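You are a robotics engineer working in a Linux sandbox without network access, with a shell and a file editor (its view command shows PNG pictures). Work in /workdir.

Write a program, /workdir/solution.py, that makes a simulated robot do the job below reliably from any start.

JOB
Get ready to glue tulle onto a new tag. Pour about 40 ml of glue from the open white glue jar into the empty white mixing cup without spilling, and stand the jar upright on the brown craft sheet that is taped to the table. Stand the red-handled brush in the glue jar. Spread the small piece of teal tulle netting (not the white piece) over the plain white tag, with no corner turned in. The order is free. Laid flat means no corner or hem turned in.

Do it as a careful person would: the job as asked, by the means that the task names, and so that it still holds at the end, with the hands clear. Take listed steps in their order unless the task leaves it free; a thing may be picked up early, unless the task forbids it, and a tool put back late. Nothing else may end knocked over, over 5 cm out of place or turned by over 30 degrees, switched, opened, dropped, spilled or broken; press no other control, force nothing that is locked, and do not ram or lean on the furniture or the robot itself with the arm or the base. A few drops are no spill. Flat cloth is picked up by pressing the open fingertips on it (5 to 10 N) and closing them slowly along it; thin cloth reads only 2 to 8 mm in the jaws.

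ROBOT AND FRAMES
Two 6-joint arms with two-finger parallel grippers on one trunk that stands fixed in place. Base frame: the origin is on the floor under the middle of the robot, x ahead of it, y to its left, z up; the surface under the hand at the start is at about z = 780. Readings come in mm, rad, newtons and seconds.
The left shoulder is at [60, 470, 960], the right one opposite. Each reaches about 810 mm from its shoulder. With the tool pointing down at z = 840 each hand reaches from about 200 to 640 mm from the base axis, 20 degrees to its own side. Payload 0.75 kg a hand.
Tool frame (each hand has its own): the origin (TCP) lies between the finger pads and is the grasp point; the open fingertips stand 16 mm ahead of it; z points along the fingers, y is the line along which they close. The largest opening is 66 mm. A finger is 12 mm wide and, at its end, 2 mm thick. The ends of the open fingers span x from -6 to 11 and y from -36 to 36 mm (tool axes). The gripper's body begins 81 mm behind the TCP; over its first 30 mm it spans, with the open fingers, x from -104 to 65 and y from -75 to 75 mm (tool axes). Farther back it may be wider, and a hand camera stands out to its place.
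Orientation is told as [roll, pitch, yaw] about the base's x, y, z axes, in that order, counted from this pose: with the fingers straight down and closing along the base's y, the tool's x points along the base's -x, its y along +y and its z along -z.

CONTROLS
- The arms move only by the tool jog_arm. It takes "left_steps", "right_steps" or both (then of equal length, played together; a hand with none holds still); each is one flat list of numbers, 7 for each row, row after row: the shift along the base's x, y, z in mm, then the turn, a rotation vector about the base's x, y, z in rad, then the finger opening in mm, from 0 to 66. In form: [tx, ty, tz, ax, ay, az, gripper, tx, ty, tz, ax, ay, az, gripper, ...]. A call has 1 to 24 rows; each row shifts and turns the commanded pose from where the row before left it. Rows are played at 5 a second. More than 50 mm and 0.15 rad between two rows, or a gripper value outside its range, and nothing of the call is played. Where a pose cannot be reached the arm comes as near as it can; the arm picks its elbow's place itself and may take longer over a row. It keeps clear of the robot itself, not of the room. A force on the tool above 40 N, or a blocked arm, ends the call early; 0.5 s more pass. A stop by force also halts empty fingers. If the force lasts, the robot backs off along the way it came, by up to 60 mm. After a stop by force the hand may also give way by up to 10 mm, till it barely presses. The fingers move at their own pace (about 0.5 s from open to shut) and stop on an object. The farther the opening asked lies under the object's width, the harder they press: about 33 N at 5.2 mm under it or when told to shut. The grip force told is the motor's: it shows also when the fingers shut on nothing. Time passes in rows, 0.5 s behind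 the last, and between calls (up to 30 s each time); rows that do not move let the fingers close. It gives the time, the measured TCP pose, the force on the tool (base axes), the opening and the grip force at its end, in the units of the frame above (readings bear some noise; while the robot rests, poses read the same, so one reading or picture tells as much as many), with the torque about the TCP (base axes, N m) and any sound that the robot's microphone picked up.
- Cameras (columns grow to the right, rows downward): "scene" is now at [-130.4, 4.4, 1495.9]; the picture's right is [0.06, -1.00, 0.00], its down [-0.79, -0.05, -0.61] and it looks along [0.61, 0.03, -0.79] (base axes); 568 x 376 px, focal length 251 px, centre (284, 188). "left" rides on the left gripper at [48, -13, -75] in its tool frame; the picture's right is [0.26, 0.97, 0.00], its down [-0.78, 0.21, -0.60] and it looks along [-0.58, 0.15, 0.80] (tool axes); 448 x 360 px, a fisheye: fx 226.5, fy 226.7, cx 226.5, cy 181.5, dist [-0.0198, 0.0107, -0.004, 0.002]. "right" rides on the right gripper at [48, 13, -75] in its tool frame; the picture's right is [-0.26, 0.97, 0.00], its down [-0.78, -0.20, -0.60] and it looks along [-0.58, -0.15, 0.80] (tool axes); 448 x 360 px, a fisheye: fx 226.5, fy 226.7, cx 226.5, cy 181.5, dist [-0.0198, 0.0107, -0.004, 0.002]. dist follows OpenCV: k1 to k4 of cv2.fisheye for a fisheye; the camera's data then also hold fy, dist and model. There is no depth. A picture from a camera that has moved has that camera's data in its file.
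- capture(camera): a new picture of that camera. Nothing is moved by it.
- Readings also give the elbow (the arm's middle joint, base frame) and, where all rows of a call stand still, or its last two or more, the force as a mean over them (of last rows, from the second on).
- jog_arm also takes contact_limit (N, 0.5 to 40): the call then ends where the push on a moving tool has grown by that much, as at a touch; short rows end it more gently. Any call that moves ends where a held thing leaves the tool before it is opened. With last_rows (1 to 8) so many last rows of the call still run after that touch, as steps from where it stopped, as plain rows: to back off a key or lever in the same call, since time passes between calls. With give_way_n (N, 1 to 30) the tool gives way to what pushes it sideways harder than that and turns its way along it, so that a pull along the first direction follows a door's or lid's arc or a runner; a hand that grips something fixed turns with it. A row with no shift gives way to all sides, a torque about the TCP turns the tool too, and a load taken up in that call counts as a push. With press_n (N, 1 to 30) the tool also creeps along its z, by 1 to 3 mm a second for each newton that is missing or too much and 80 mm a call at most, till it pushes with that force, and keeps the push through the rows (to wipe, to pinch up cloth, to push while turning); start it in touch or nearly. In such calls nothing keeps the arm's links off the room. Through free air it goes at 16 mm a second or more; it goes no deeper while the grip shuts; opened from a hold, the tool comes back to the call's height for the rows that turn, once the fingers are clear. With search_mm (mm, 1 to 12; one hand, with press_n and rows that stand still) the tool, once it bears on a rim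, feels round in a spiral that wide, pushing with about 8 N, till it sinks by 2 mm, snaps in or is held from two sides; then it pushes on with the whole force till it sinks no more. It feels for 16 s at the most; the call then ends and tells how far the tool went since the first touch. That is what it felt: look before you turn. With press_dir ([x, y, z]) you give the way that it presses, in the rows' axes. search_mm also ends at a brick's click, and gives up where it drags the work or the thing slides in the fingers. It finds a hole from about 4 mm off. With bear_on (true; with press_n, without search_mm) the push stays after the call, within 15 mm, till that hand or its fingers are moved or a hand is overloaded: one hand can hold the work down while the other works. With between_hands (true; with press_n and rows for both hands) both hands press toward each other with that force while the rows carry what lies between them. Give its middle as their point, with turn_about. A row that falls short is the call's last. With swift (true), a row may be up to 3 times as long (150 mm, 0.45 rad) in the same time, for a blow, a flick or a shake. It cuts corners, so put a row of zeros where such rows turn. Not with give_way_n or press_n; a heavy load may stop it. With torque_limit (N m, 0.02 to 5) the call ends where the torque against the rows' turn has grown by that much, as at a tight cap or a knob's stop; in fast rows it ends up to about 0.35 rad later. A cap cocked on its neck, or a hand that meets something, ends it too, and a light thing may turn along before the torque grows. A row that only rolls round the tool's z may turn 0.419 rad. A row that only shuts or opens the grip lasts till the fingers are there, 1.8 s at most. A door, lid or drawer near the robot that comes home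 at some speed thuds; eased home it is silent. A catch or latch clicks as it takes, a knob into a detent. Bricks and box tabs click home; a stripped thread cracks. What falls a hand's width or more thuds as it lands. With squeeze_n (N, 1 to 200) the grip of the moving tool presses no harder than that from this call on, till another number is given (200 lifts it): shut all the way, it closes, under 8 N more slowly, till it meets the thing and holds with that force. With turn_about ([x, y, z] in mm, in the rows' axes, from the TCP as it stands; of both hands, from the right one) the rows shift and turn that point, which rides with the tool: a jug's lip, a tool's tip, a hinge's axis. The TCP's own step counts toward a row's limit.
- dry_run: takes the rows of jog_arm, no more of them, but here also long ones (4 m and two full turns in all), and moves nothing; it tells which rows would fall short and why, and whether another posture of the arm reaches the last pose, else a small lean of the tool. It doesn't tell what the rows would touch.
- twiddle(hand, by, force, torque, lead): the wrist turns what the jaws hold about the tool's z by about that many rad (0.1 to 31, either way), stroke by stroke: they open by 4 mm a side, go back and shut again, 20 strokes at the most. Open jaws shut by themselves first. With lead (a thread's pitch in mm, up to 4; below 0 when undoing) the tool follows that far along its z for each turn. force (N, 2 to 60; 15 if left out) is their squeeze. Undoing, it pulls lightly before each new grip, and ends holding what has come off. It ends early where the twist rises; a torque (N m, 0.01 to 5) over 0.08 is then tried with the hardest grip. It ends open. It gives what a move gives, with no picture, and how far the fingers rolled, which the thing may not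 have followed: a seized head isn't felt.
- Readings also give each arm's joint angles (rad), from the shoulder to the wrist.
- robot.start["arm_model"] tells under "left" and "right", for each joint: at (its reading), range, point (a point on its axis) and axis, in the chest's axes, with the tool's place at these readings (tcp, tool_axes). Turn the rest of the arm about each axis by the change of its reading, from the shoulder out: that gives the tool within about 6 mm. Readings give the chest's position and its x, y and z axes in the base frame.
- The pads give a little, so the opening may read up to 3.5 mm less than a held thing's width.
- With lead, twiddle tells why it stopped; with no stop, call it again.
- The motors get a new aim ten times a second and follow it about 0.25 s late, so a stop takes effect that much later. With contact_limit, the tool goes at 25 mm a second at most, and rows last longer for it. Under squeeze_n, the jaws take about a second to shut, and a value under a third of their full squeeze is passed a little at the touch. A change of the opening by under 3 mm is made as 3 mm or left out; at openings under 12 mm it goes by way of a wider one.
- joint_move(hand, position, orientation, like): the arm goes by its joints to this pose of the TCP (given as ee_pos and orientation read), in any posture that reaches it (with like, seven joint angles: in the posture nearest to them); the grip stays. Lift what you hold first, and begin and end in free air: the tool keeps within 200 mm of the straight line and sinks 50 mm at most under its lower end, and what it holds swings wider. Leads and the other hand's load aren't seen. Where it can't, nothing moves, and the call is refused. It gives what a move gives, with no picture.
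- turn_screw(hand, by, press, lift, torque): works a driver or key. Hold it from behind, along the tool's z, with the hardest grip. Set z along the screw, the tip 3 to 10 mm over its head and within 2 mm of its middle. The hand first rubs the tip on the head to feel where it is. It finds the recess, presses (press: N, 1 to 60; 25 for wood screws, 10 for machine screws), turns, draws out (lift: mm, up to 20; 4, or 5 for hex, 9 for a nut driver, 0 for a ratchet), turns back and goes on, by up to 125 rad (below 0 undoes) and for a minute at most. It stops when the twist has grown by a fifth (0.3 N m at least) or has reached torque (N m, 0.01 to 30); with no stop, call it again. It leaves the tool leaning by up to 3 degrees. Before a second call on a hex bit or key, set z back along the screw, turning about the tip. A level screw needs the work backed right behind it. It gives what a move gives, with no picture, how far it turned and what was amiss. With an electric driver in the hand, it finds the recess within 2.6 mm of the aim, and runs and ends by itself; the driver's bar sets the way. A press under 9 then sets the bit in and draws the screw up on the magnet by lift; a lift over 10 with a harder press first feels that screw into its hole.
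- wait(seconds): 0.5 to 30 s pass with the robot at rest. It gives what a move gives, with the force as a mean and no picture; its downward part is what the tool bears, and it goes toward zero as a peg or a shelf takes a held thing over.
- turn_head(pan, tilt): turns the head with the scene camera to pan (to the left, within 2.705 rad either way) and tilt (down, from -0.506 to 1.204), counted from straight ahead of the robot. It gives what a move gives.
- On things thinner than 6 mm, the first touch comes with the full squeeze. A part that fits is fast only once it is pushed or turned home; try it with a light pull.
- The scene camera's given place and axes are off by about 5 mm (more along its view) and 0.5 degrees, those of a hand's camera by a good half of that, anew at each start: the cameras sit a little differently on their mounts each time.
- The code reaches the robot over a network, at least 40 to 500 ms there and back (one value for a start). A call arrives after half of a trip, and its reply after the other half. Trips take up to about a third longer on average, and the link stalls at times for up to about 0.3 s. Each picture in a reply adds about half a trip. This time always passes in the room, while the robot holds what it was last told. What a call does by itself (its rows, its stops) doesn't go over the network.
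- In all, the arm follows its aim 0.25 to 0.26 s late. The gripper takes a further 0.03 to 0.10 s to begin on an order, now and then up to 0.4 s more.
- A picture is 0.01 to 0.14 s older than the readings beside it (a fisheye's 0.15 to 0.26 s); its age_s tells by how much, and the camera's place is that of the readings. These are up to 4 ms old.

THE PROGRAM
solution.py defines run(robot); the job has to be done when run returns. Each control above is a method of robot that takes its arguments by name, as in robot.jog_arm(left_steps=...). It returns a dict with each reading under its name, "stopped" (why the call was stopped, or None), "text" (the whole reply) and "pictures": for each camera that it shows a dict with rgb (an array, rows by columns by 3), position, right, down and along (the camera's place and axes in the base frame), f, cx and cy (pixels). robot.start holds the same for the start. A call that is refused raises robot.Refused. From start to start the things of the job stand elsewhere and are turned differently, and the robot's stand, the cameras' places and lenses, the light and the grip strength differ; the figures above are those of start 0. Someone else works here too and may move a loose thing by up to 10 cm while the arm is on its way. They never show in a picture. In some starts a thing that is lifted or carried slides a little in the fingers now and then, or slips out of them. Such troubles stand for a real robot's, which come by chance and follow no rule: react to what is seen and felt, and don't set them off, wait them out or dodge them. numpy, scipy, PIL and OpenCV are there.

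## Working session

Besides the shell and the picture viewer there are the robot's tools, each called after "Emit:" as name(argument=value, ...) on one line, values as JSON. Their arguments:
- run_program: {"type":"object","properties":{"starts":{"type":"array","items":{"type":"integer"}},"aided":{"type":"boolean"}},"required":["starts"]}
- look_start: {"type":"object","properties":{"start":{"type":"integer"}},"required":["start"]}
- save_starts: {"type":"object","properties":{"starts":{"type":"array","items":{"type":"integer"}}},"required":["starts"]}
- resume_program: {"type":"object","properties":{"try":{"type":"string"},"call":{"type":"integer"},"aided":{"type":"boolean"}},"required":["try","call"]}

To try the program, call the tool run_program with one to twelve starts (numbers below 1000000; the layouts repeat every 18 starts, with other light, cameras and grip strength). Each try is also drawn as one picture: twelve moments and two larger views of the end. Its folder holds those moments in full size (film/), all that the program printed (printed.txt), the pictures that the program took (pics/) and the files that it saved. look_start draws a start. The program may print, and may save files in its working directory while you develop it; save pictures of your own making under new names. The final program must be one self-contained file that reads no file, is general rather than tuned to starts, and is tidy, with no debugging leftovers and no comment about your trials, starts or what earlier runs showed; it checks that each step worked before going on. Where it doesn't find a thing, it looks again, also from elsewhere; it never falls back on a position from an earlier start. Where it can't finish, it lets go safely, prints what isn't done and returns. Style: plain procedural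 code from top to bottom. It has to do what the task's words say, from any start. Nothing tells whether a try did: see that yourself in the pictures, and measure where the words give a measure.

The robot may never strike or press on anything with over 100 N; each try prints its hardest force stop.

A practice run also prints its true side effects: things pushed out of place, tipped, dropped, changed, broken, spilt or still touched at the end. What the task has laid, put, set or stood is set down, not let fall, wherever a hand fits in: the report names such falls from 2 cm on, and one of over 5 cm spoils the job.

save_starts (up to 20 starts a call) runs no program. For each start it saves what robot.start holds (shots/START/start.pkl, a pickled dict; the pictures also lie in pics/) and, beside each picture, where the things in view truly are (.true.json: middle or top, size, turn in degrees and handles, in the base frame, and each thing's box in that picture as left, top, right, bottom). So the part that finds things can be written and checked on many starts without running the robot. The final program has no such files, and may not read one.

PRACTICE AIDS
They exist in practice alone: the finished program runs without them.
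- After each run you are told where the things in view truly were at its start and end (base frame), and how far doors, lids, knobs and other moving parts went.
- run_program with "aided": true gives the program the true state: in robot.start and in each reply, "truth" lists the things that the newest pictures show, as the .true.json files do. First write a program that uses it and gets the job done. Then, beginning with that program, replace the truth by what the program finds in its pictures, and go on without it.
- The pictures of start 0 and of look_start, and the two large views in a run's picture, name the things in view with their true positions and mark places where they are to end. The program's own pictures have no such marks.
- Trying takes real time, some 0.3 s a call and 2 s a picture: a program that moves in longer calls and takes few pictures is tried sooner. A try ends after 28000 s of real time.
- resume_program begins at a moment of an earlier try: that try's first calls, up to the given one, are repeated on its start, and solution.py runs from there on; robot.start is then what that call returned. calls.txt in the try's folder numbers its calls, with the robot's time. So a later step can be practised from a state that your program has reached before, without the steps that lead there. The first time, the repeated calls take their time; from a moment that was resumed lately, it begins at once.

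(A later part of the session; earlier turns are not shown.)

```bash
cd /workdir && cat build.sh && wc -l src/* && cat src/00_head.py src/10_arm.py
```

```text
#!/bin/bash
# ./build.sh final -> clean solution.py ; ./build.sh [extra.py] -> with logging
cd /workdir
if [ "$1" = final ]; then cat src/[0-9]*.py | grep -v '# DEV$' > solution.py; else cat src/[0-9]*.py src/dev.py $1 > solution.py; fi
python3 -m py_compile solution.py
   21 src/00_head.py
  252 src/10_arm.py
  110 src/20_cam.py
  153 src/30_rings.py
  124 src/35_flat.py
   68 src/40_search.py
  164 src/50_tulle.py
  150 src/60_jar.py
  152 src/70_brush.py
   36 src/90_run.py
   56 src/dev.py
 1286 total
"""Pour 40 ml of glue, stand the jar on the craft sheet with the brush in it, spread the tulle on the tag."""
from itertools import product

import cv2
import numpy as np
from scipy.ndimage import gaussian_filter1d
from scipy.optimize import least_squares
from scipy.spatial.transform import Rotation

TABLE = 780.0
JAR_HEIGHT, CRUST_RADIUS, MOUTH_RADIUS = 85.0, 24.0, 22.5
CUP_HEIGHT, CUP_RADIUS = 51.0, 39.0
CUP_DEPTH, CUP_FLOOR, CUP_FLARE = 49.0, 27.0, 0.22
UP = np.array([0.0, 0.0, 1.0])
STATE = {}


class Unfinished(Exception):
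    """A step that went wrong; its text says how."""


# ---------------------------------------------------------------- arm geometry

SHOULDER = {'left': np.array([60.0, 470.0, 960.0]), 'right': np.array([60.0, -470.0, 960.0])}
JOINT_SIGN = {'left': np.array([-1, 1, 1, -1, 1, -1]), 'right': np.ones(6)}
UPPER_ARM, FOREARM, HAND = 305.9, 300.0, 199.8
ELBOW_OFFSET = np.arctan2(60.0, 300.0)
JOINT_LOW = np.array([-3.054, -1.815, 0.035, -3.054, -1.833, -3.054])
JOINT_HIGH = np.array([3.054, 1.222, 3.107, 3.054, 2.199, 3.054])
JOINT_LAG = np.array([0.002, 0.012, 0.007, 0.001, 0.003, 0.003])
FINGERS_DOWN = np.diag([-1.0, 1.0, -1.0])
FINGERTIPS = np.array([4.0, 0.0, 16.0])
HAND_BALLS = np.array([[52, -13, -85, 32], [0, 25, -40, 22], [0, -25, -40, 22], [0, 45, -112, 34], [0, -45, -112, 34],
                       [-70, 0, -112, 38], [35, 0, -135, 35]], float)


def rx(a):
    return np.array([[1, 0, 0], [0, np.cos(a), -np.sin(a)], [0, np.sin(a), np.cos(a)]])


def ry(a):
    return np.array([[np.cos(a), 0, np.sin(a)], [0, 1, 0], [-np.sin(a), 0, np.cos(a)]])


def rz(a):
    return np.array([[np.cos(a), -np.sin(a), 0], [np.sin(a), np.cos(a), 0], [0, 0, 1]])


def turn(vector):
    return Rotation.from_rotvec(vector).as_matrix()


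def turn_of(matrix):
    return Rotation.from_matrix(matrix).as_rotvec()


def unit(v):
    return np.asarray(v, float) / np.linalg.norm(v)


def heading(angle):
    return np.array([np.cos(angle), np.sin(angle), 0.0])


def angle_of(direction):
    return np.arctan2(direction[1], direction[0])


def apart(a, b):
    """Level distance between two points."""
    return np.hypot(a[0] - b[0], a[1] - b[1])


def bearing(hand, point):
    """Direction of a point as seen from the shoulder."""
    return angle_of(point[:2] - SHOULDER[hand][:2])


def attitude(azimuth, lean, roll=0.0):
    """Tool axes with the fingers leaning from the vertical toward an azimuth."""
    return rz(azimuth) @ ry(-lean) @ FINGERS_DOWN @ rz(roll)


def tipped(azimuth, lean):
    """The turn that leans fingers from the vertical toward an azimuth."""
    return turn(heading(azimuth - np.pi / 2) * lean)


def forward(hand, q):
    waist = rz(q[0])
    elbow = SHOULDER[hand] + UPPER_ARM * (waist @ ry(q[1] + ELBOW_OFFSET))[:, 2]
    forearm = waist @ ry(q[1] + q[2] - np.pi / 2)
    axes = forearm @ rx(q[3]) @ ry(q[4]) @ rx(q[5]) @ ry(np.pi / 2)
    return elbow + FOREARM * forearm[:, 0] + HAND * axes[:, 2], axes


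def inverse(hand, position, axes, near=0.0):
    """Joint angles for a pose (the wrist posture nearest to `near`), or None out of reach."""
    wrist = position - HAND * axes[:, 2] - SHOULDER[hand]
    span = np.linalg.norm(wrist)
    if not 60 < span < UPPER_ARM + FOREARM - 1:
        return None
    waist = np.arctan2(wrist[1], wrist[0])
    shoulder = (np.arctan2(np.hypot(wrist[0], wrist[1]), wrist[2]) - ELBOW_OFFSET
                - np.arccos((UPPER_ARM ** 2 + span ** 2 - FOREARM ** 2) / (2 * UPPER_ARM * span)))
    elbow = ELBOW_OFFSET + np.arccos((span ** 2 - UPPER_ARM ** 2 - FOREARM ** 2) / (2 * UPPER_ARM * FOREARM))
    w = (rz(waist) @ ry(shoulder + elbow - np.pi / 2)).T @ axes @ ry(-np.pi / 2)
    postures = [np.array([waist, shoulder, elbow, np.arctan2(s * w[1, 0], -s * w[2, 0]),
                          s * np.arccos(np.clip(w[0, 0], -1, 1)), np.arctan2(s * w[0, 1], s * w[0, 2])])
                for s in (1, -1)]
    return min(postures, key=lambda q: np.abs(q - near).sum())


def in_reach(hand, position, axes):
    """Whether the arm takes a pose with some room to spare."""
    q = inverse(hand, position, axes)
    return (q is not None and np.linalg.norm(position - HAND * axes[:, 2] - SHOULDER[hand]) < 590
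            and (q > JOINT_LOW + 0.07).all() and (q < JOINT_HIGH - 0.07).all())


def pulled_in(hand, position, axes):
    """The pose, shifted toward the shoulder if the arm is too short for it."""
    wrist = position - HAND * axes[:, 2] - SHOULDER[hand]
    most = np.sqrt(max(600.0 ** 2 - wrist[2] ** 2, 1.0))
    return position - wrist * [1, 1, 0] * max(0.0, 1 - most / np.hypot(wrist[0], wrist[1])), axes


def clearance(position, axes, others=('jar', 'cup')):
    """The least gap between the hand's bulk and the table or the standing things."""
    middles, radii = position + HAND_BALLS[:, :3] @ axes.T, HAND_BALLS[:, 3]
    gaps = [middles[:, 2] - radii - TABLE + 15]
    for name, radius, height in (('jar', 34.0, JAR_HEIGHT), ('cup', CUP_RADIUS, CUP_HEIGHT)):
        if name in others and name in STATE['seen']:
            aside = np.linalg.norm((middles - STATE['seen'][name]['at'])[:, :2], axis=1) - radius
            gaps.append(np.hypot(np.maximum(aside, 0), np.maximum(middles[:, 2] - TABLE - height, 0)) - radii)
    return np.min(gaps)


def line(start, end, step=24.0, twist=0.09):
    """Poses along the straight way between two poses, without the first."""
    shift, rotation = end[0] - start[0], turn_of(end[1] @ start[1].T)
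    count = max(1, int(np.ceil(max(np.linalg.norm(shift) / step, np.linalg.norm(rotation) / twist))))
    return [(start[0] + shift * f, turn(rotation * f) @ start[1]) for f in np.arange(1, count + 1) / count]


# ---------------------------------------------------------------- moving

SAFE_HEIGHT = 945.0
PARKED = {'left': np.array([300.0, 560.0, 1080.0]), 'right': np.array([300.0, -480.0, 1050.0])}


def reading(name):
    return np.array(STATE['reply'][name], float)


def pose(hand):
    return reading(hand + '_ee_pos'), Rotation.from_euler('xyz', reading(hand + '_orientation')).as_matrix() @ FINGERS_DOWN


def opening(hand):
    return float(reading(hand + '_gripper_width'))


def joints(hand):
    measured = np.delete(reading(hand + '_joint angles'), 2) * JOINT_SIGN[hand]
    exact = inverse(hand, *pose(hand), near=measured)
    return measured if exact is None or np.abs(exact - measured).max() > 0.03 else exact


def jog(robot, hand, rows):
    """Play rows of shift and turn with the present grip; returns why they stopped, or None."""
    for first in range(0, len(rows), 24):
        steps = [float(v) for row in rows[first:first + 24] for v in (*row, STATE['grip'][hand])]
        STATE['reply'] = robot.jog_arm(**{hand + '_steps': steps})
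        if STATE['reply']['stopped']: note('STOPPED', hand, STATE['reply']['stopped'], opening(hand))  # DEV
        load = STATE['load'].get(hand)
        if load and opening(hand) < load['least']:
            del STATE['load'][hand]
            raise Unfinished(f"the {load['name']} slipped out of the fingers")
        if STATE['reply']['stopped']:
            break
    return STATE['reply']['stopped']


def follow(robot, hand, poses):
    """Go through poses, leading each joint by the lag that its friction causes. A stopped move is taken up again twice."""
    for _ in range(3):
        q, lag = joints(hand), STATE['lag'][hand]
        last, turning, rows = forward(hand, q + lag), q, []
        for aim in poses:
            q = inverse(hand, *pulled_in(hand, *aim), near=q)
            if q is None:
                raise Unfinished('a pose is out of reach')
            moving = np.abs(q - turning) > 0.002
            lag = np.where(moving, np.sign(q - turning) * JOINT_LAG, lag)
            turning = np.where(moving, q, turning)
            for row_end in line(last, forward(hand, q + lag), 48.0, 0.145):
                rows.append(np.r_[row_end[0] - last[0], turn_of(row_end[1] @ last[1].T)])
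                last = row_end
        STATE['lag'][hand] = lag
        if not jog(robot, hand, rows):
            return
        STATE['lag'][hand], now = np.zeros(6), pose(hand)
        nearest = int(np.argmin([len(line(now, aim, 2.0, 0.01)) for aim in poses]))
        poses = line(now, poses[nearest], 10.0, 0.05) + poses[nearest + 1:]
    raise Unfinished(f"the {hand} arm was stopped: {STATE['reply']['stopped']}")


def move(robot, hand, position, axes, step=20.0, within=None):
    """Go straight to a pose; with `within` (mm), correct until the readings are that near."""
    follow(robot, hand, line(pose(hand), (position, axes), step))
    for _ in range(4 if within else 0):
        now = pose(hand)
        if np.linalg.norm(now[0] - position) < within and np.linalg.norm(turn_of(now[1] @ axes.T)) < 0.02:
            break
        follow(robot, hand, line(now, (position, axes)))


def travel(robot, hand, position, axes, step=36.0, floor=SAFE_HEIGHT):
    """Rise over everything on the table, swing the joints round to a pose and sink to it, easing in and out."""
    def raised(place, tool):
        return pulled_in(hand, np.r_[place[:2], max(place[2], floor)], tool)

    start = pose(hand)
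    first, last = inverse(hand, *raised(*start), near=joints(hand)), inverse(hand, *raised(position, axes))
    if first is None or last is None:
        raise Unfinished('a pose is out of reach')
    count = 2 + int(np.abs(last - first).max() / 0.15)
    corners = [start] + [raised(*forward(hand, q)) for q in np.linspace(first, last, count)] + [(position, axes)]
    fine = [p for a, b in zip(corners, corners[1:]) for p in line(a, b, step / 8, step / 2100)]
    times = np.linspace(0, 1, 3 + int(len(fine) / 8 * 1.4))[1:]
    follow(robot, hand, [fine[int(round(t * t * (3 - 2 * t) * (len(fine) - 1)))] for t in times])


def touch_down(robot, hand, position, axes, press):
    """Sink toward a pose in which something touches, till the soft joints have given way by `press` mm."""
    aim = position - min(press - 3, 3) * UP
    follow(robot, hand, line(pose(hand), (aim, axes), 3.0) + [(aim, axes)])
    while (short := pose(hand)[0][2] - aim[2]) < press - 1.5:
        note('  touch', aim[2] - position[2], short, reading(hand + '_contact_force'))  # DEV
        if aim[2] < position[2] - press - 20:
            raise Unfinished('the table was not felt where it should be')
        deeper = press - max(short, 0.0)
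        aim = aim - deeper * UP
        jog(robot, hand, [np.r_[0, 0, -deeper / 2, 0, 0, 0]] * 2 + [np.zeros(6)])
    note('  touched', aim[2] - position[2], short, reading(hand + '_contact_force'))  # DEV
    q = joints(hand)
    STATE['lag'][hand] = STATE['lag'][hand] + inverse(hand, *pulled_in(hand, aim, axes), near=q) - q


def work_fingers(robot, hand, widths):
    """Take the fingers through these openings, one in each row, with the arm still."""
    STATE['grip'][hand] = float(widths[-1])
    STATE['reply'] = robot.jog_arm(**{hand + '_steps': [float(v) for w in widths for v in (0, 0, 0, 0, 0, 0, w)]})


def hold(hand, name, least):
    """Note what the fingers have shut on, and where; from now on an opening under `least` means that it is lost."""
    if opening(hand) < least:
        raise Unfinished(f'the fingers missed the {name}')
    STATE['load'][hand] = dict(name=name, least=least, taken=pose(hand))


def release(robot, hand, widths):
    STATE['load'].pop(hand, None)
    work_fingers(robot, hand, widths)


def park(robot, hand):
    if np.linalg.norm(pose(hand)[0] - PARKED[hand]) > 40:
        travel(robot, hand, PARKED[hand], attitude(0, 0), floor=1000.0)
```

```bash
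cd /workdir && cat src/20_cam.py src/30_rings.py
```

```text
# ---------------------------------------------------------------- pictures

CAMERA_PLACE = {'left': np.array([48.0, -13.0, -75.0]), 'right': np.array([48.0, 13.0, -75.0])}
FINGER_OUTLINES = np.array([[[9.1, -49.2, 2], [8.6, -33.6, 16], [-1.0, -33.5, 16], [-15.2, -37.6, -3]],
                            [[9.4, 49.3, 2], [8.8, 33.7, 16], [-0.6, 33.5, 16], [-4.9, 32.8, -3]]])
GREY, BLUE, GREEN = 0, 1, 2


def look(robot, camera):
    """A new picture, with its shades: the logarithms of grey, of blue over red and of green over red."""
    picture = dict(robot.capture(camera=camera)['pictures'][camera])
    for name in ('position', 'right', 'down', 'along'):
        picture[name] = np.array(picture[name], float)
    if camera in STATE['mount']:
        picture['position'] = picture['position'] + pose(camera)[1] @ STATE['mount'][camera]
    logs = np.log(cv2.GaussianBlur(picture['rgb'].astype(np.float32), (0, 0), 0.7) + 10)
    picture['shades'] = np.dstack([logs.mean(2), logs[..., 2] - logs[..., 0], logs[..., 1] - logs[..., 0]])
    return picture


def project(picture, points):
    """Pixels (column, row) of points in the base frame."""
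    d = np.asarray(points, float) - picture['position']
    x, y, z = d @ picture['right'], d @ picture['down'], d @ picture['along']
    if 'dist' in picture:
        off = np.hypot(x, y) + 1e-9
        angle = np.arctan2(off, z)
        scale = angle * np.polyval([*picture['dist'][::-1], 1.0], np.minimum(angle, 1.5) ** 2) / off
    else:
        scale = 1 / np.maximum(z, 1e-6)
    return np.stack([picture['cx'] + picture['f'] * x * scale,
                     picture['cy'] + picture.get('fy', picture['f']) * y * scale], -1)


def sample(picture, points, image=None):
    """The picture's shades, or an image's values, at a 2-D array of points; NaN outside the picture."""
    image = picture['shades'] if image is None else image
    pixels = project(picture, points).astype(np.float32)
    return cv2.remap(image.astype(np.float32), pixels[..., 0], pixels[..., 1], cv2.INTER_LINEAR,
                     borderMode=cv2.BORDER_CONSTANT, borderValue=[np.nan] * 3)


def grid(middle, half, cell, across=(1, 0, 0), along=(0, 1, 0)):
    """Points of a square round `middle`: columns run `across`, rows `along`."""
    steps = np.arange(-int(half / cell), int(half / cell) + 1) * cell
    return middle + steps[None, :, None] * np.array(across) + steps[:, None, None] * np.array(along)


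def on_plane(picture, points, through, normal=UP):
    """Where the lines of sight to the points cross a plane."""
    sight = points - picture['position']
    return picture['position'] + sight * ((through - picture['position']) @ normal / (sight @ normal))[..., None]


def rescaled(picture, point, scale):
    """Where a thing truly is that looks `scale` times too large when taken to be at `point`."""
    return picture['position'] + (point - picture['position']) / scale


def against_table(picture, middle):
    """The picture's shades less those of the bare table round `middle`."""
    points = grid(np.r_[middle[:2], TABLE], 240, 6)
    near = sample(picture, points)[points[..., 0] < 560]
    near = near[np.isfinite(near[:, GREY])]
    if len(near) < 50:
        return picture['shades'] * np.nan
    return picture['shades'] - np.median(near[near[:, GREY] >= np.percentile(near[:, GREY], 60)], 0)


def teal(shades):
    return shades[..., GREEN] - 0.3 * shades[..., BLUE]


def on_workplace(points):
    """Whether points lie on the near part of the table, clear of the supplies along its back."""
    return (points[..., 0] > 200) & (points[..., 0] < 740)


def smooth(values, sigma):
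    """A blur that leaves NaN out."""
    known = np.isfinite(values).astype(np.float32)
    total = cv2.GaussianBlur(np.nan_to_num(values).astype(np.float32), (0, 0), sigma)
    return np.where(known > 0, total / (cv2.GaussianBlur(known, (0, 0), sigma) + 1e-6), np.nan)


def patches(mask, least):
    """The connected parts of a mask with at least so many cells, the largest first."""
    _, labels, stats, _ = cv2.connectedComponentsWithStats(mask.astype(np.uint8))
    areas = stats[:, cv2.CC_STAT_AREA]
    return [labels == k for k in np.argsort(-areas) if k and areas[k] >= least]


def disc(radius):
    return cv2.getStructuringElement(cv2.MORPH_ELLIPSE, (2 * int(radius) + 1,) * 2)


def fit_mount(picture):
    """How far the left camera sits from its given place (tool axes), by the outline of the open fingers."""
    position, axes = pose('left')
    outline = np.vstack([np.linspace(finger[k], finger[k + 1], 12) for finger in FINGER_OUTLINES for k in range(3)])
    edges = np.hypot(*np.gradient(np.log(np.minimum(cv2.GaussianBlur(picture['rgb'].mean(2), (0, 0), 1.0), 170) + 40)))
    shift = np.zeros(3)
    for reach, step in ((9, 1.0), (1, 0.2)):
        steps = np.arange(-reach, reach + step / 2, step)
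        shifts = shift + np.stack(np.meshgrid(steps, steps, steps), -1).reshape(-1, 1, 3)
        scores = sample(picture, position + (outline - shifts) @ axes.T, edges).mean(1)
        shift = shifts[scores.argmax(), 0]
    return shift, scores.max()


# ---------------------------------------------------------------- finding the jar and the cup

def spokes(normal, count):
    """Unit directions all round a normal."""
    across = unit(np.cross(normal, [0.3, 0.9, 0.1]))
    angles = np.arange(count) * 2 * np.pi / count
    return np.outer(np.cos(angles), across) + np.outer(np.sin(angles), np.cross(normal, across))


def circles(middle, radii, normal=UP, count=72):
    """Points of circles: one row for each angle, one column for each radius."""
    return middle + spokes(normal, count)[:, None, :] * np.atleast_1d(radii)[None, :, None]


def fit_rings(picture, rings, guess, search, normal=UP, allowed=None, spread=0.15):
    """Middle of concentric edges, and the share of them that shows.

    Each ring is an image that rises outward there, its radius and the slope (per mm) that counts as an edge.
    """
    cell = max(0.5, 0.8 * np.linalg.norm(guess - picture['position']) / picture['f'], search / 150)
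    largest = max(ring[1] for ring in rings)
    points = grid(guess, search + 1.4 * largest, cell, *spokes(normal, 4)[:2])
    barred = np.linalg.norm(points - guess, axis=2) > search
    if allowed:
        barred |= ~allowed(points)
    slopes = []
    for image, radius, clear in rings:
        slope_y, slope_x = (np.nan_to_num(g) / cell for g in np.gradient(sample(picture, points, image)))
        size = np.hypot(slope_x, slope_y) + clear
        slopes.append((slope_x / size, slope_y / size, radius))
    reach = int(1.35 * largest / cell)
    y, x = np.mgrid[-reach:reach + 1, -reach:reach + 1] * cell
    r = np.hypot(x, y) + 1e-6
    best = -1.0, guess
    for scale in np.exp(np.arange(-spread, spread + 0.001, 0.025)):
        score = 0
        for slope_x, slope_y, radius in slopes:
            band = np.exp(-0.5 * ((r - radius * scale) / max(0.8, cell)) ** 2)
            band /= band.sum() * len(rings)
            score = (score + cv2.filter2D(slope_x, -1, band * x / r, borderType=cv2.BORDER_CONSTANT)
                     + cv2.filter2D(slope_y, -1, band * y / r, borderType=cv2.BORDER_CONSTANT))
        score[barred] = -1
        place = np.unravel_index(score.argmax(), score.shape)
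        if score[place] > best[0]:
            best = score[place], rescaled(picture, points[place], scale)
    return best[1], best[0]


def trace_ring(picture, image, guess, radius, reach, normal=UP):
    """Middle and radius, in the plane through `guess`, of a round edge where the image rises outward.

    Also returns the share of the circle along which the edge was seen.
    """
    middle, directions, share = np.array(guess, float), spokes(normal, 120), 0.0
    across, along = spokes(normal, 4)[:2]
    for span in (reach, 2.5):
        radii = radius + np.arange(-span - 1.5, span + 1.5, 0.2)
        polar = sample(picture, circles(middle, radii, normal, 120), image)
        slope = gaussian_filter1d(gaussian_filter1d(polar, 1.0, 0, mode='wrap'), 3.0, 1, order=1)[:, 7:-7]
        seen = np.isfinite(slope).all(1)
        if seen.sum() < 30:
            return middle, radius, 0.0
        found = radii[7:-7][slope[seen].argmax(1)]
        terms = np.c_[directions[seen] @ across, directions[seen] @ along, np.ones(seen.sum())]
        fit = least_squares(lambda v: terms @ v - found, [0, 0, np.median(found)], loss='cauchy', f_scale=0.5)
        middle, radius = middle + fit.x[0] * across + fit.x[1] * along, fit.x[2]
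        share = (np.abs(fit.fun) < 0.9).sum() / 120
    return middle, radius, share


def fit_crust(picture, guess, normal=UP, search=4.0):
    """Middle of the beaded ring of dried glue on the jar's lip, and how clearly it stands out."""
    image = np.log(picture['rgb'].mean(2) + 25)
    radii = np.arange(15, 33, 0.15)
    middle, angles = np.array(guess, float), np.arange(256) * 2 * np.pi / 256
    across, along = spokes(normal, 4)[:2]
    for reach in (search, 1.5, 0.6):
        polar = np.nan_to_num(sample(picture, circles(middle, radii, normal, 256), image), nan=5.0)
        ripple = gaussian_filter1d(polar, 1.0, 0, mode='wrap') - gaussian_filter1d(polar, 2.0, 0, mode='wrap')
        ripple = gaussian_filter1d(np.sqrt(gaussian_filter1d(ripple ** 2, 3, 0, mode='wrap')), 1.5, 1)
        ripple /= ripple + np.percentile(ripple, 93) + 1e-9
        best = None
        for u in np.linspace(-reach, reach, 13):
            for v in np.linspace(-reach, reach, 13):
                shift = np.round((u * np.cos(angles) + v * np.sin(angles)) / 0.15).astype(int)
                columns = np.clip(np.arange(30, 90) + shift[:, None], 0, len(radii) - 1)
                profile = np.take_along_axis(ripple, columns, 1).mean(0)
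                if best is None or profile.max() > best[0].max():
                    best = profile, u, v
        profile, u, v = best
        weight = np.maximum(profile - (0.7 * profile.max() + 0.3 * np.median(profile)), 0) + 1e-9
        radius = weight @ radii[30:90] / weight.sum()
        middle = rescaled(picture, middle + u * across + v * along, radius / CRUST_RADIUS)
    return middle, profile.max() - np.median(profile)


def inside_rim(picture, shades, middle):
    """Median shades round the middle of a rim."""
    return np.median(np.nan_to_num(sample(picture, circles(middle, [5, 10, 15]), shades), nan=-3), (0, 1))


def blueness(shades):
    """Blue over red, without the black robot and the teal things."""
    return np.where((shades[..., GREY] > -1.25) & ~(smooth(teal(shades), 2) > 0.05), shades[..., BLUE], np.nan)


def find_cup(picture, near, search):
    """The middle of the cup's rim: a clean round edge that is bluer inside."""
    shades = against_table(picture, near)
    outward = -np.clip(blueness(shades), -0.03, 0.3)
    guess = np.r_[near[:2], TABLE + CUP_HEIGHT]
    middle, _ = fit_rings(picture, [(outward, CUP_RADIUS, 0.01)], guess, search, allowed=on_workplace, spread=0.125)
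    middle, radius, share = trace_ring(picture, outward, middle, CUP_RADIUS, 3)
    middle = rescaled(picture, middle, radius / CUP_RADIUS)
    score = inside_rim(picture, shades, middle)[BLUE] + 0.15 * share
    if share < 0.55 or score < 0.165 or fit_crust(picture, on_plane(picture, middle, middle + 20 * UP))[1] > 0.22:
        return None
    return dict(at=middle, score=score)


def find_jar(picture, near, search):
    """The middle of the jar's mouth: a pale ring, darker inside and less blue outside."""
    shades = against_table(picture, near)
    guess = np.r_[near[:2], TABLE + JAR_HEIGHT]
    cup = find_cup(picture, near, search + 60)

    def allowed(points):
        clear = not cup or np.linalg.norm(points - on_plane(picture, cup['at'], guess), axis=2) > 45
        return on_workplace(points) & clear

    grey = np.where(smooth(teal(shades), 4) > 0.05, np.nan, shades[..., GREY])
    rings = [(grey, MOUTH_RADIUS, 0.03), (-np.clip(blueness(shades), -0.1, 0.15), 31.0, 0.01)]
    middle, score = fit_rings(picture, rings, guess, search, allowed=allowed, spread=0.1)
    middle, share = fit_rings(picture, rings[:1], middle, 5, spread=0.075)
    return dict(at=middle, score=score + share) if score > 0.28 and share > 0.45 else None


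def measure_glue(picture, rim):
    """Millilitres in the cup, from the size of the pool's edge, and the share of that edge that shows."""
    shades = picture['shades']
    outward = shades[..., BLUE] - 0.15 * shades[..., GREY]
    plane = rim - 36 * UP
    middle, _ = fit_rings(picture, [(outward, 28.0, 0.01)], plane, 7, spread=0.2)
    scale = (picture['position'] - plane)[2] / (picture['position'] - middle)[2]
    middle, radius, share = trace_ring(picture, outward, on_plane(picture, middle, plane), 28.0 * scale, 2.5)
    levels = np.arange(-10, CUP_DEPTH, 0.25)
    radii = CUP_FLOOR + CUP_FLARE * levels
    over_rim = (picture['position'] - rim)[2]
    level = max(0.0, np.interp(radius / (over_rim + 36), radii / (over_rim + CUP_DEPTH - levels), levels))
    top = CUP_FLOOR + CUP_FLARE * level
    return np.pi * level * (CUP_FLOOR ** 2 + CUP_FLOOR * top + top ** 2) / 3000, share
```

```bash
cd /workdir && cat src/35_flat.py src/40_search.py
```

```text
# ---------------------------------------------------------------- finding the flat things

TAG_OUTLINE = np.array([[-66, -33], [50, -33], [66, -19], [66, 19], [50, 33], [-66, 33], [-66, -33]], float)
TAG_RING = 55.0
TULLE_SIDE = 72.0
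HANDLE_LENGTH, HEAD_LENGTH = 135.0, 50.0


def tag_contrast(picture, image, ring, angles, scales, gap):
    """How much higher an image is just inside the outlines of tags in these poses than just outside."""
    sides = [(a, b, int(np.linalg.norm(b - a) / 5)) for a, b in zip(TAG_OUTLINE[:-1], TAG_OUTLINE[1:])]
    edge = np.vstack([np.linspace(a, b, n + 2)[1:-1] for a, b, n in sides]) - [TAG_RING, 0]
    outward = np.vstack([np.tile(unit(b - a)[::-1] * [1, -1], (n, 1)) for a, b, n in sides])
    along = np.stack([np.cos(angles), np.sin(angles), 0 * angles], -1)[:, None] * np.reshape(scales, (-1, 1, 1))
    across = np.cross(UP, along)
    inner, outer = (sample(picture, np.reshape(ring, (-1, 1, 3)) + p[:, :1] * along + p[:, 1:] * across, image)
                    for p in (edge - gap * outward, edge + gap * outward))
    return np.nan_to_num(np.tanh((inner - outer) / 0.06)).mean(1)


def find_tag(picture, near, search):
    """The white tag, by its brown ring and its outline: its middle and the direction of its length."""
    shades = against_table(picture, near)
    blue = np.where(shades[..., GREY] > -1.0, blueness(shades), np.nan)
    points = grid(np.r_[near[:2], TABLE + 1], search + 70, 1.5)
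    flat = sample(picture, points, blue)
    spot = np.nan_to_num(smooth(flat, 7) - smooth(flat, 2.5)) * on_workplace(points)
    peaks = np.argwhere((spot == cv2.dilate(spot, disc(10))) & (spot > 0.04))
    angles, best = np.radians(np.arange(0, 360, 4.0)), None
    for row, column in sorted(peaks, key=lambda p: -spot[tuple(p)])[:25]:
        scores = tag_contrast(picture, blue, points[row, column], angles, 1.0, 5.0)
        if best is None or scores.max() > best[0]:
            best = scores.max(), np.r_[points[row, column], angles[scores.argmax()], 1.0]
    if best is None or best[0] < 0.3:
        return None
    fit = best[1]
    for gap, size in ((4, 2), (3, 1.5), (2, 1), (1.5, 0.6), (1.5, 0.3), (1.5, 0.15)):
        trials = fit + size * np.array(list(product((-1, 0, 1), repeat=5))) * [1, 1, 0, 0.012, 0.014]
        scores = tag_contrast(picture, blue, trials[:, :3], trials[:, 3], trials[:, 4], gap)
        fit = trials[scores.argmax()]
    middle = rescaled(picture, fit[:3] - TAG_RING * fit[4] * heading(fit[3]), fit[4])
    lighter = tag_contrast(picture, shades[..., GREY], fit[:3], fit[3:4], fit[4], 8.0)[0]
    ring = np.median(sample(picture, circles(fit[:3], [4, 5, 6]), shades[..., GREEN]))
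    return dict(at=middle, angle=fit[3], score=scores.max()) if scores.max() > 0.28 and lighter > 0.1 and ring < -0.04 else None


def find_tulle(picture, near, search, height=TABLE + 2):
    """The teal tulle: its middle, its area and, for each side, the outward direction and the side's middle."""
    shades = against_table(picture, near)
    clear = cv2.erode((shades[..., GREY] > -0.9).astype(np.uint8), disc(2)) > 0
    points = grid(np.r_[near[:2], height], search + 60, 1.0)
    flat = smooth(sample(picture, points, np.where(clear, teal(shades), np.nan)), 2.0)
    grey = sample(picture, points, shades[..., GREY])
    mask = cv2.morphologyEx((flat > 0.025).astype(np.uint8), cv2.MORPH_CLOSE, disc(3))
    mask = cv2.morphologyEx(mask, cv2.MORPH_OPEN, disc(3)) & on_workplace(points)
    for part in patches(mask, 1800):
        border = cv2.dilate(part.astype(np.uint8), disc(5)) > part
        whole = np.isfinite(flat[border]).mean()
        if (part.sum() < 8000 and np.nanmedian(flat[part]) > 0.032
                and (whole > 0.9 or whole > 0.6 and np.nanmedian(grey[part]) > -0.33)):
            break
    else:
        return None
    box = cv2.minAreaRect(points[part][:, :2].astype(np.float32))
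    middle, sides = np.r_[box[0], height], []
    for quarter in range(4):
        outward = heading(np.radians(box[2]) + quarter * np.pi / 2)
        offsets = points[part] - middle
        depth = (offsets @ outward)[np.abs(offsets @ np.cross(UP, outward)) < 15]
        sides.append((outward, middle + outward * (np.percentile(depth, 97) + 1.5 if len(depth) else 0)))
    return dict(at=middle, area=float(part.sum()), size=box[1], sides=sides, score=whole * min(1.0, part.sum() / 4500))


def red_line(picture, points):
    """The points of a grid that show the brush's red handle, or None."""
    flat = sample(picture, points) - np.nanmedian(picture['shades'], (0, 1)) * [0, 1, 1]
    red = (flat[..., GREEN] < -0.55) & (flat[..., BLUE] - flat[..., GREEN] > -0.35)
    for part in patches(cv2.morphologyEx(red.astype(np.uint8), cv2.MORPH_CLOSE, disc(2)), 150):
        cells = points[part]
        _, spread, axes = np.linalg.svd(cells - cells.mean(0), full_matrices=False)
        if spread[0] > 4 * spread[1]:
            return cells, axes[0]
    return None


def find_brush(picture, near, search):
    """The lying brush: the middle of its handle and the direction toward its bristles."""
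    handle = red_line(picture, grid(np.r_[near[:2], TABLE + 5], search + 90, 1.0))
    if handle is None:
        return None
    cells, along = handle
    first, last = np.percentile((cells - cells.mean(0)) @ along, [0.2, 99.8])
    if not 0.85 < (last - first) / HANDLE_LENGTH < 1.15:
        return None
    middle = rescaled(picture, cells.mean(0) + along * (first + last) / 2, (last - first + 1) / HANDLE_LENGTH)
    return dict(at=middle, along=along * -np.sign(first + last), score=1.0)


def find_sheet(picture):
    """Roughly the middle of the brown craft sheet."""
    points = grid(np.array([700.0, 50.0, TABLE]), 520, 4.0)
    flat = sample(picture, points, against_table(picture, np.array([420.0, 100.0])))
    brown = (flat[..., BLUE] + 0.3 * flat[..., GREY] < -0.17) & (flat[..., GREY] > -1.0) & (points[..., 0] > 400)
    for part in patches(cv2.morphologyEx(brown.astype(np.uint8), cv2.MORPH_OPEN, disc(2)), 1000):
        return np.percentile(points[part], [2, 98], axis=0).mean(0)
    return None


def find_bare_spot(picture, near, search):
    """A place for the jar in easy reach: smooth and brown all over a disc well wider than its foot."""
    points = grid(np.r_[near[:2], TABLE], search + 55, 1.5)
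    flat = sample(picture, points, against_table(picture, near))
    grey = np.where(flat[..., GREY] > -1.1, flat[..., GREY], np.nan)
    texture = np.sqrt(smooth((smooth(grey, 0.7) - smooth(grey, 2.5)) ** 2, 3))
    foot = disc(38) / disc(38).sum()
    clutter = cv2.filter2D(np.nan_to_num(np.minimum(texture, 0.04), nan=0.04), -1, foot)
    brown = cv2.filter2D((flat[..., BLUE] + 0.3 * grey < -0.12).astype(np.float32), -1, foot)
    distance = np.linalg.norm((points - SHOULDER['left'])[..., :2], axis=2)
    fits = (brown > 0.6) & (clutter < 0.012) & (distance < 690) & (points[..., 0] > 450)
    cost = np.where(fits, clutter - 0.004 * brown + distance / 50000, np.inf)
    place = np.unravel_index(cost.argmin(), cost.shape)
    return dict(at=points[place], score=-cost[place]) if fits.any() else None


# ---------------------------------------------------------------- looking for things

FINDERS = {'jar': find_jar, 'cup': find_cup, 'tag': find_tag, 'tulle': find_tulle, 'brush': find_brush,
           'bare spot': find_bare_spot}
SURVEY = [np.array([x, y, TABLE]) for x, y in ((360, 400), (470, 380), (470, 170), (350, 150), (400, -40))]
JAR_GRASP = attitude(0, np.radians(45), np.pi)


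def sighting(hand, target, distance, axes, aside=12.0):
    """The pose with these axes in which the camera has a target `aside` degrees from the tool's z, clear of the fingers."""
    return target - distance * (axes @ ry(-np.radians(aside)))[:, 2] - axes @ CAMERA_PLACE[hand], axes


def look_at(robot, hand, target, distance, azimuth=None):
    """A picture of a place from above, leaning no more than reach needs; a held jar stays nearly upright."""
    outward = bearing(hand, target)
    if STATE['load'].get(hand, {}).get('name') == 'jar':
        views = [sighting(hand, target, distance, rz(outward - off) @ ry(0.17) @ JAR_GRASP, 6.0)
                 for off in np.radians([90, 70, 50, 30])]
    else:
        upright = attitude(outward if azimuth is None else azimuth, 0)
        views = [sighting(hand, target, distance, tipped(outward, lean) @ upright) for lean in np.radians(np.arange(0, 55, 3))]
    view = next((view for view in views if in_reach(hand, *view)), views[-1])
    travel(robot, hand, *pulled_in(hand, *view), step=16.0 if hand in STATE['load'] else 36.0,
           floor=min(SAFE_HEIGHT, max(view[0][2], 900.0)))
    return look(robot, hand)


def notice(name, picture, near, search):
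    """Look for a thing in a picture and keep what is found."""
    found = FINDERS[name](picture, near, search)
    note('  notice', name, found and (found['at'], found['score']), compare(name, found))  # DEV
    if found:
        STATE['seen'][name] = found
    return found


def survey(robot):
    """Look over the whole workplace and keep the clearest sight of each thing."""
    best, shifts = {}, []
    for place in SURVEY:
        picture = look_at(robot, 'left', place, 330, 0.5 * bearing('left', place))
        shifts.append(fit_mount(picture))
        for name in ('jar', 'cup', 'tag', 'tulle', 'brush'):
            found = FINDERS[name](picture, place, 230)
            if found and (name not in best or found['score'] > best[name]['score']):
                best[name] = found
    STATE['seen'].update(best)
    STATE['mount']['left'] = np.median([shift for shift, _ in sorted(shifts, key=lambda s: -s[1])[:3]], 0)
    note('mount', STATE['mount']['left'], np.std([s[0] for s in shifts], 0))  # DEV
    for name in best: note('  survey', name, best[name]['at'], best[name]['score'], compare(name, best[name]))  # DEV


def locate(robot, name, hand='left', azimuth=None, distance=215):
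    """A close sight of a thing: where it was last seen, else round that place, else anywhere on the workplace."""
    last = STATE['seen'].get(name)
    places = [(last['at'], distance)] if last else []
    places += [(last['at'] + 70 * heading(a), 300) for a in np.radians([180, 0, 90, 270])] if last else []
    places += [(place, 330) for place in SURVEY + [np.array([380.0, -170.0, TABLE])]]
    for place, far in places:
        found = notice(name, look_at(robot, hand, place, far, azimuth), place, 150 if far == distance else 230)
        if found and (far > distance or apart(found['at'], place) > 45):
            found = notice(name, look_at(robot, hand, found['at'], distance, azimuth), found['at'], 60)
        if found:
            return found
    raise Unfinished(f'the {name} was not found')
```

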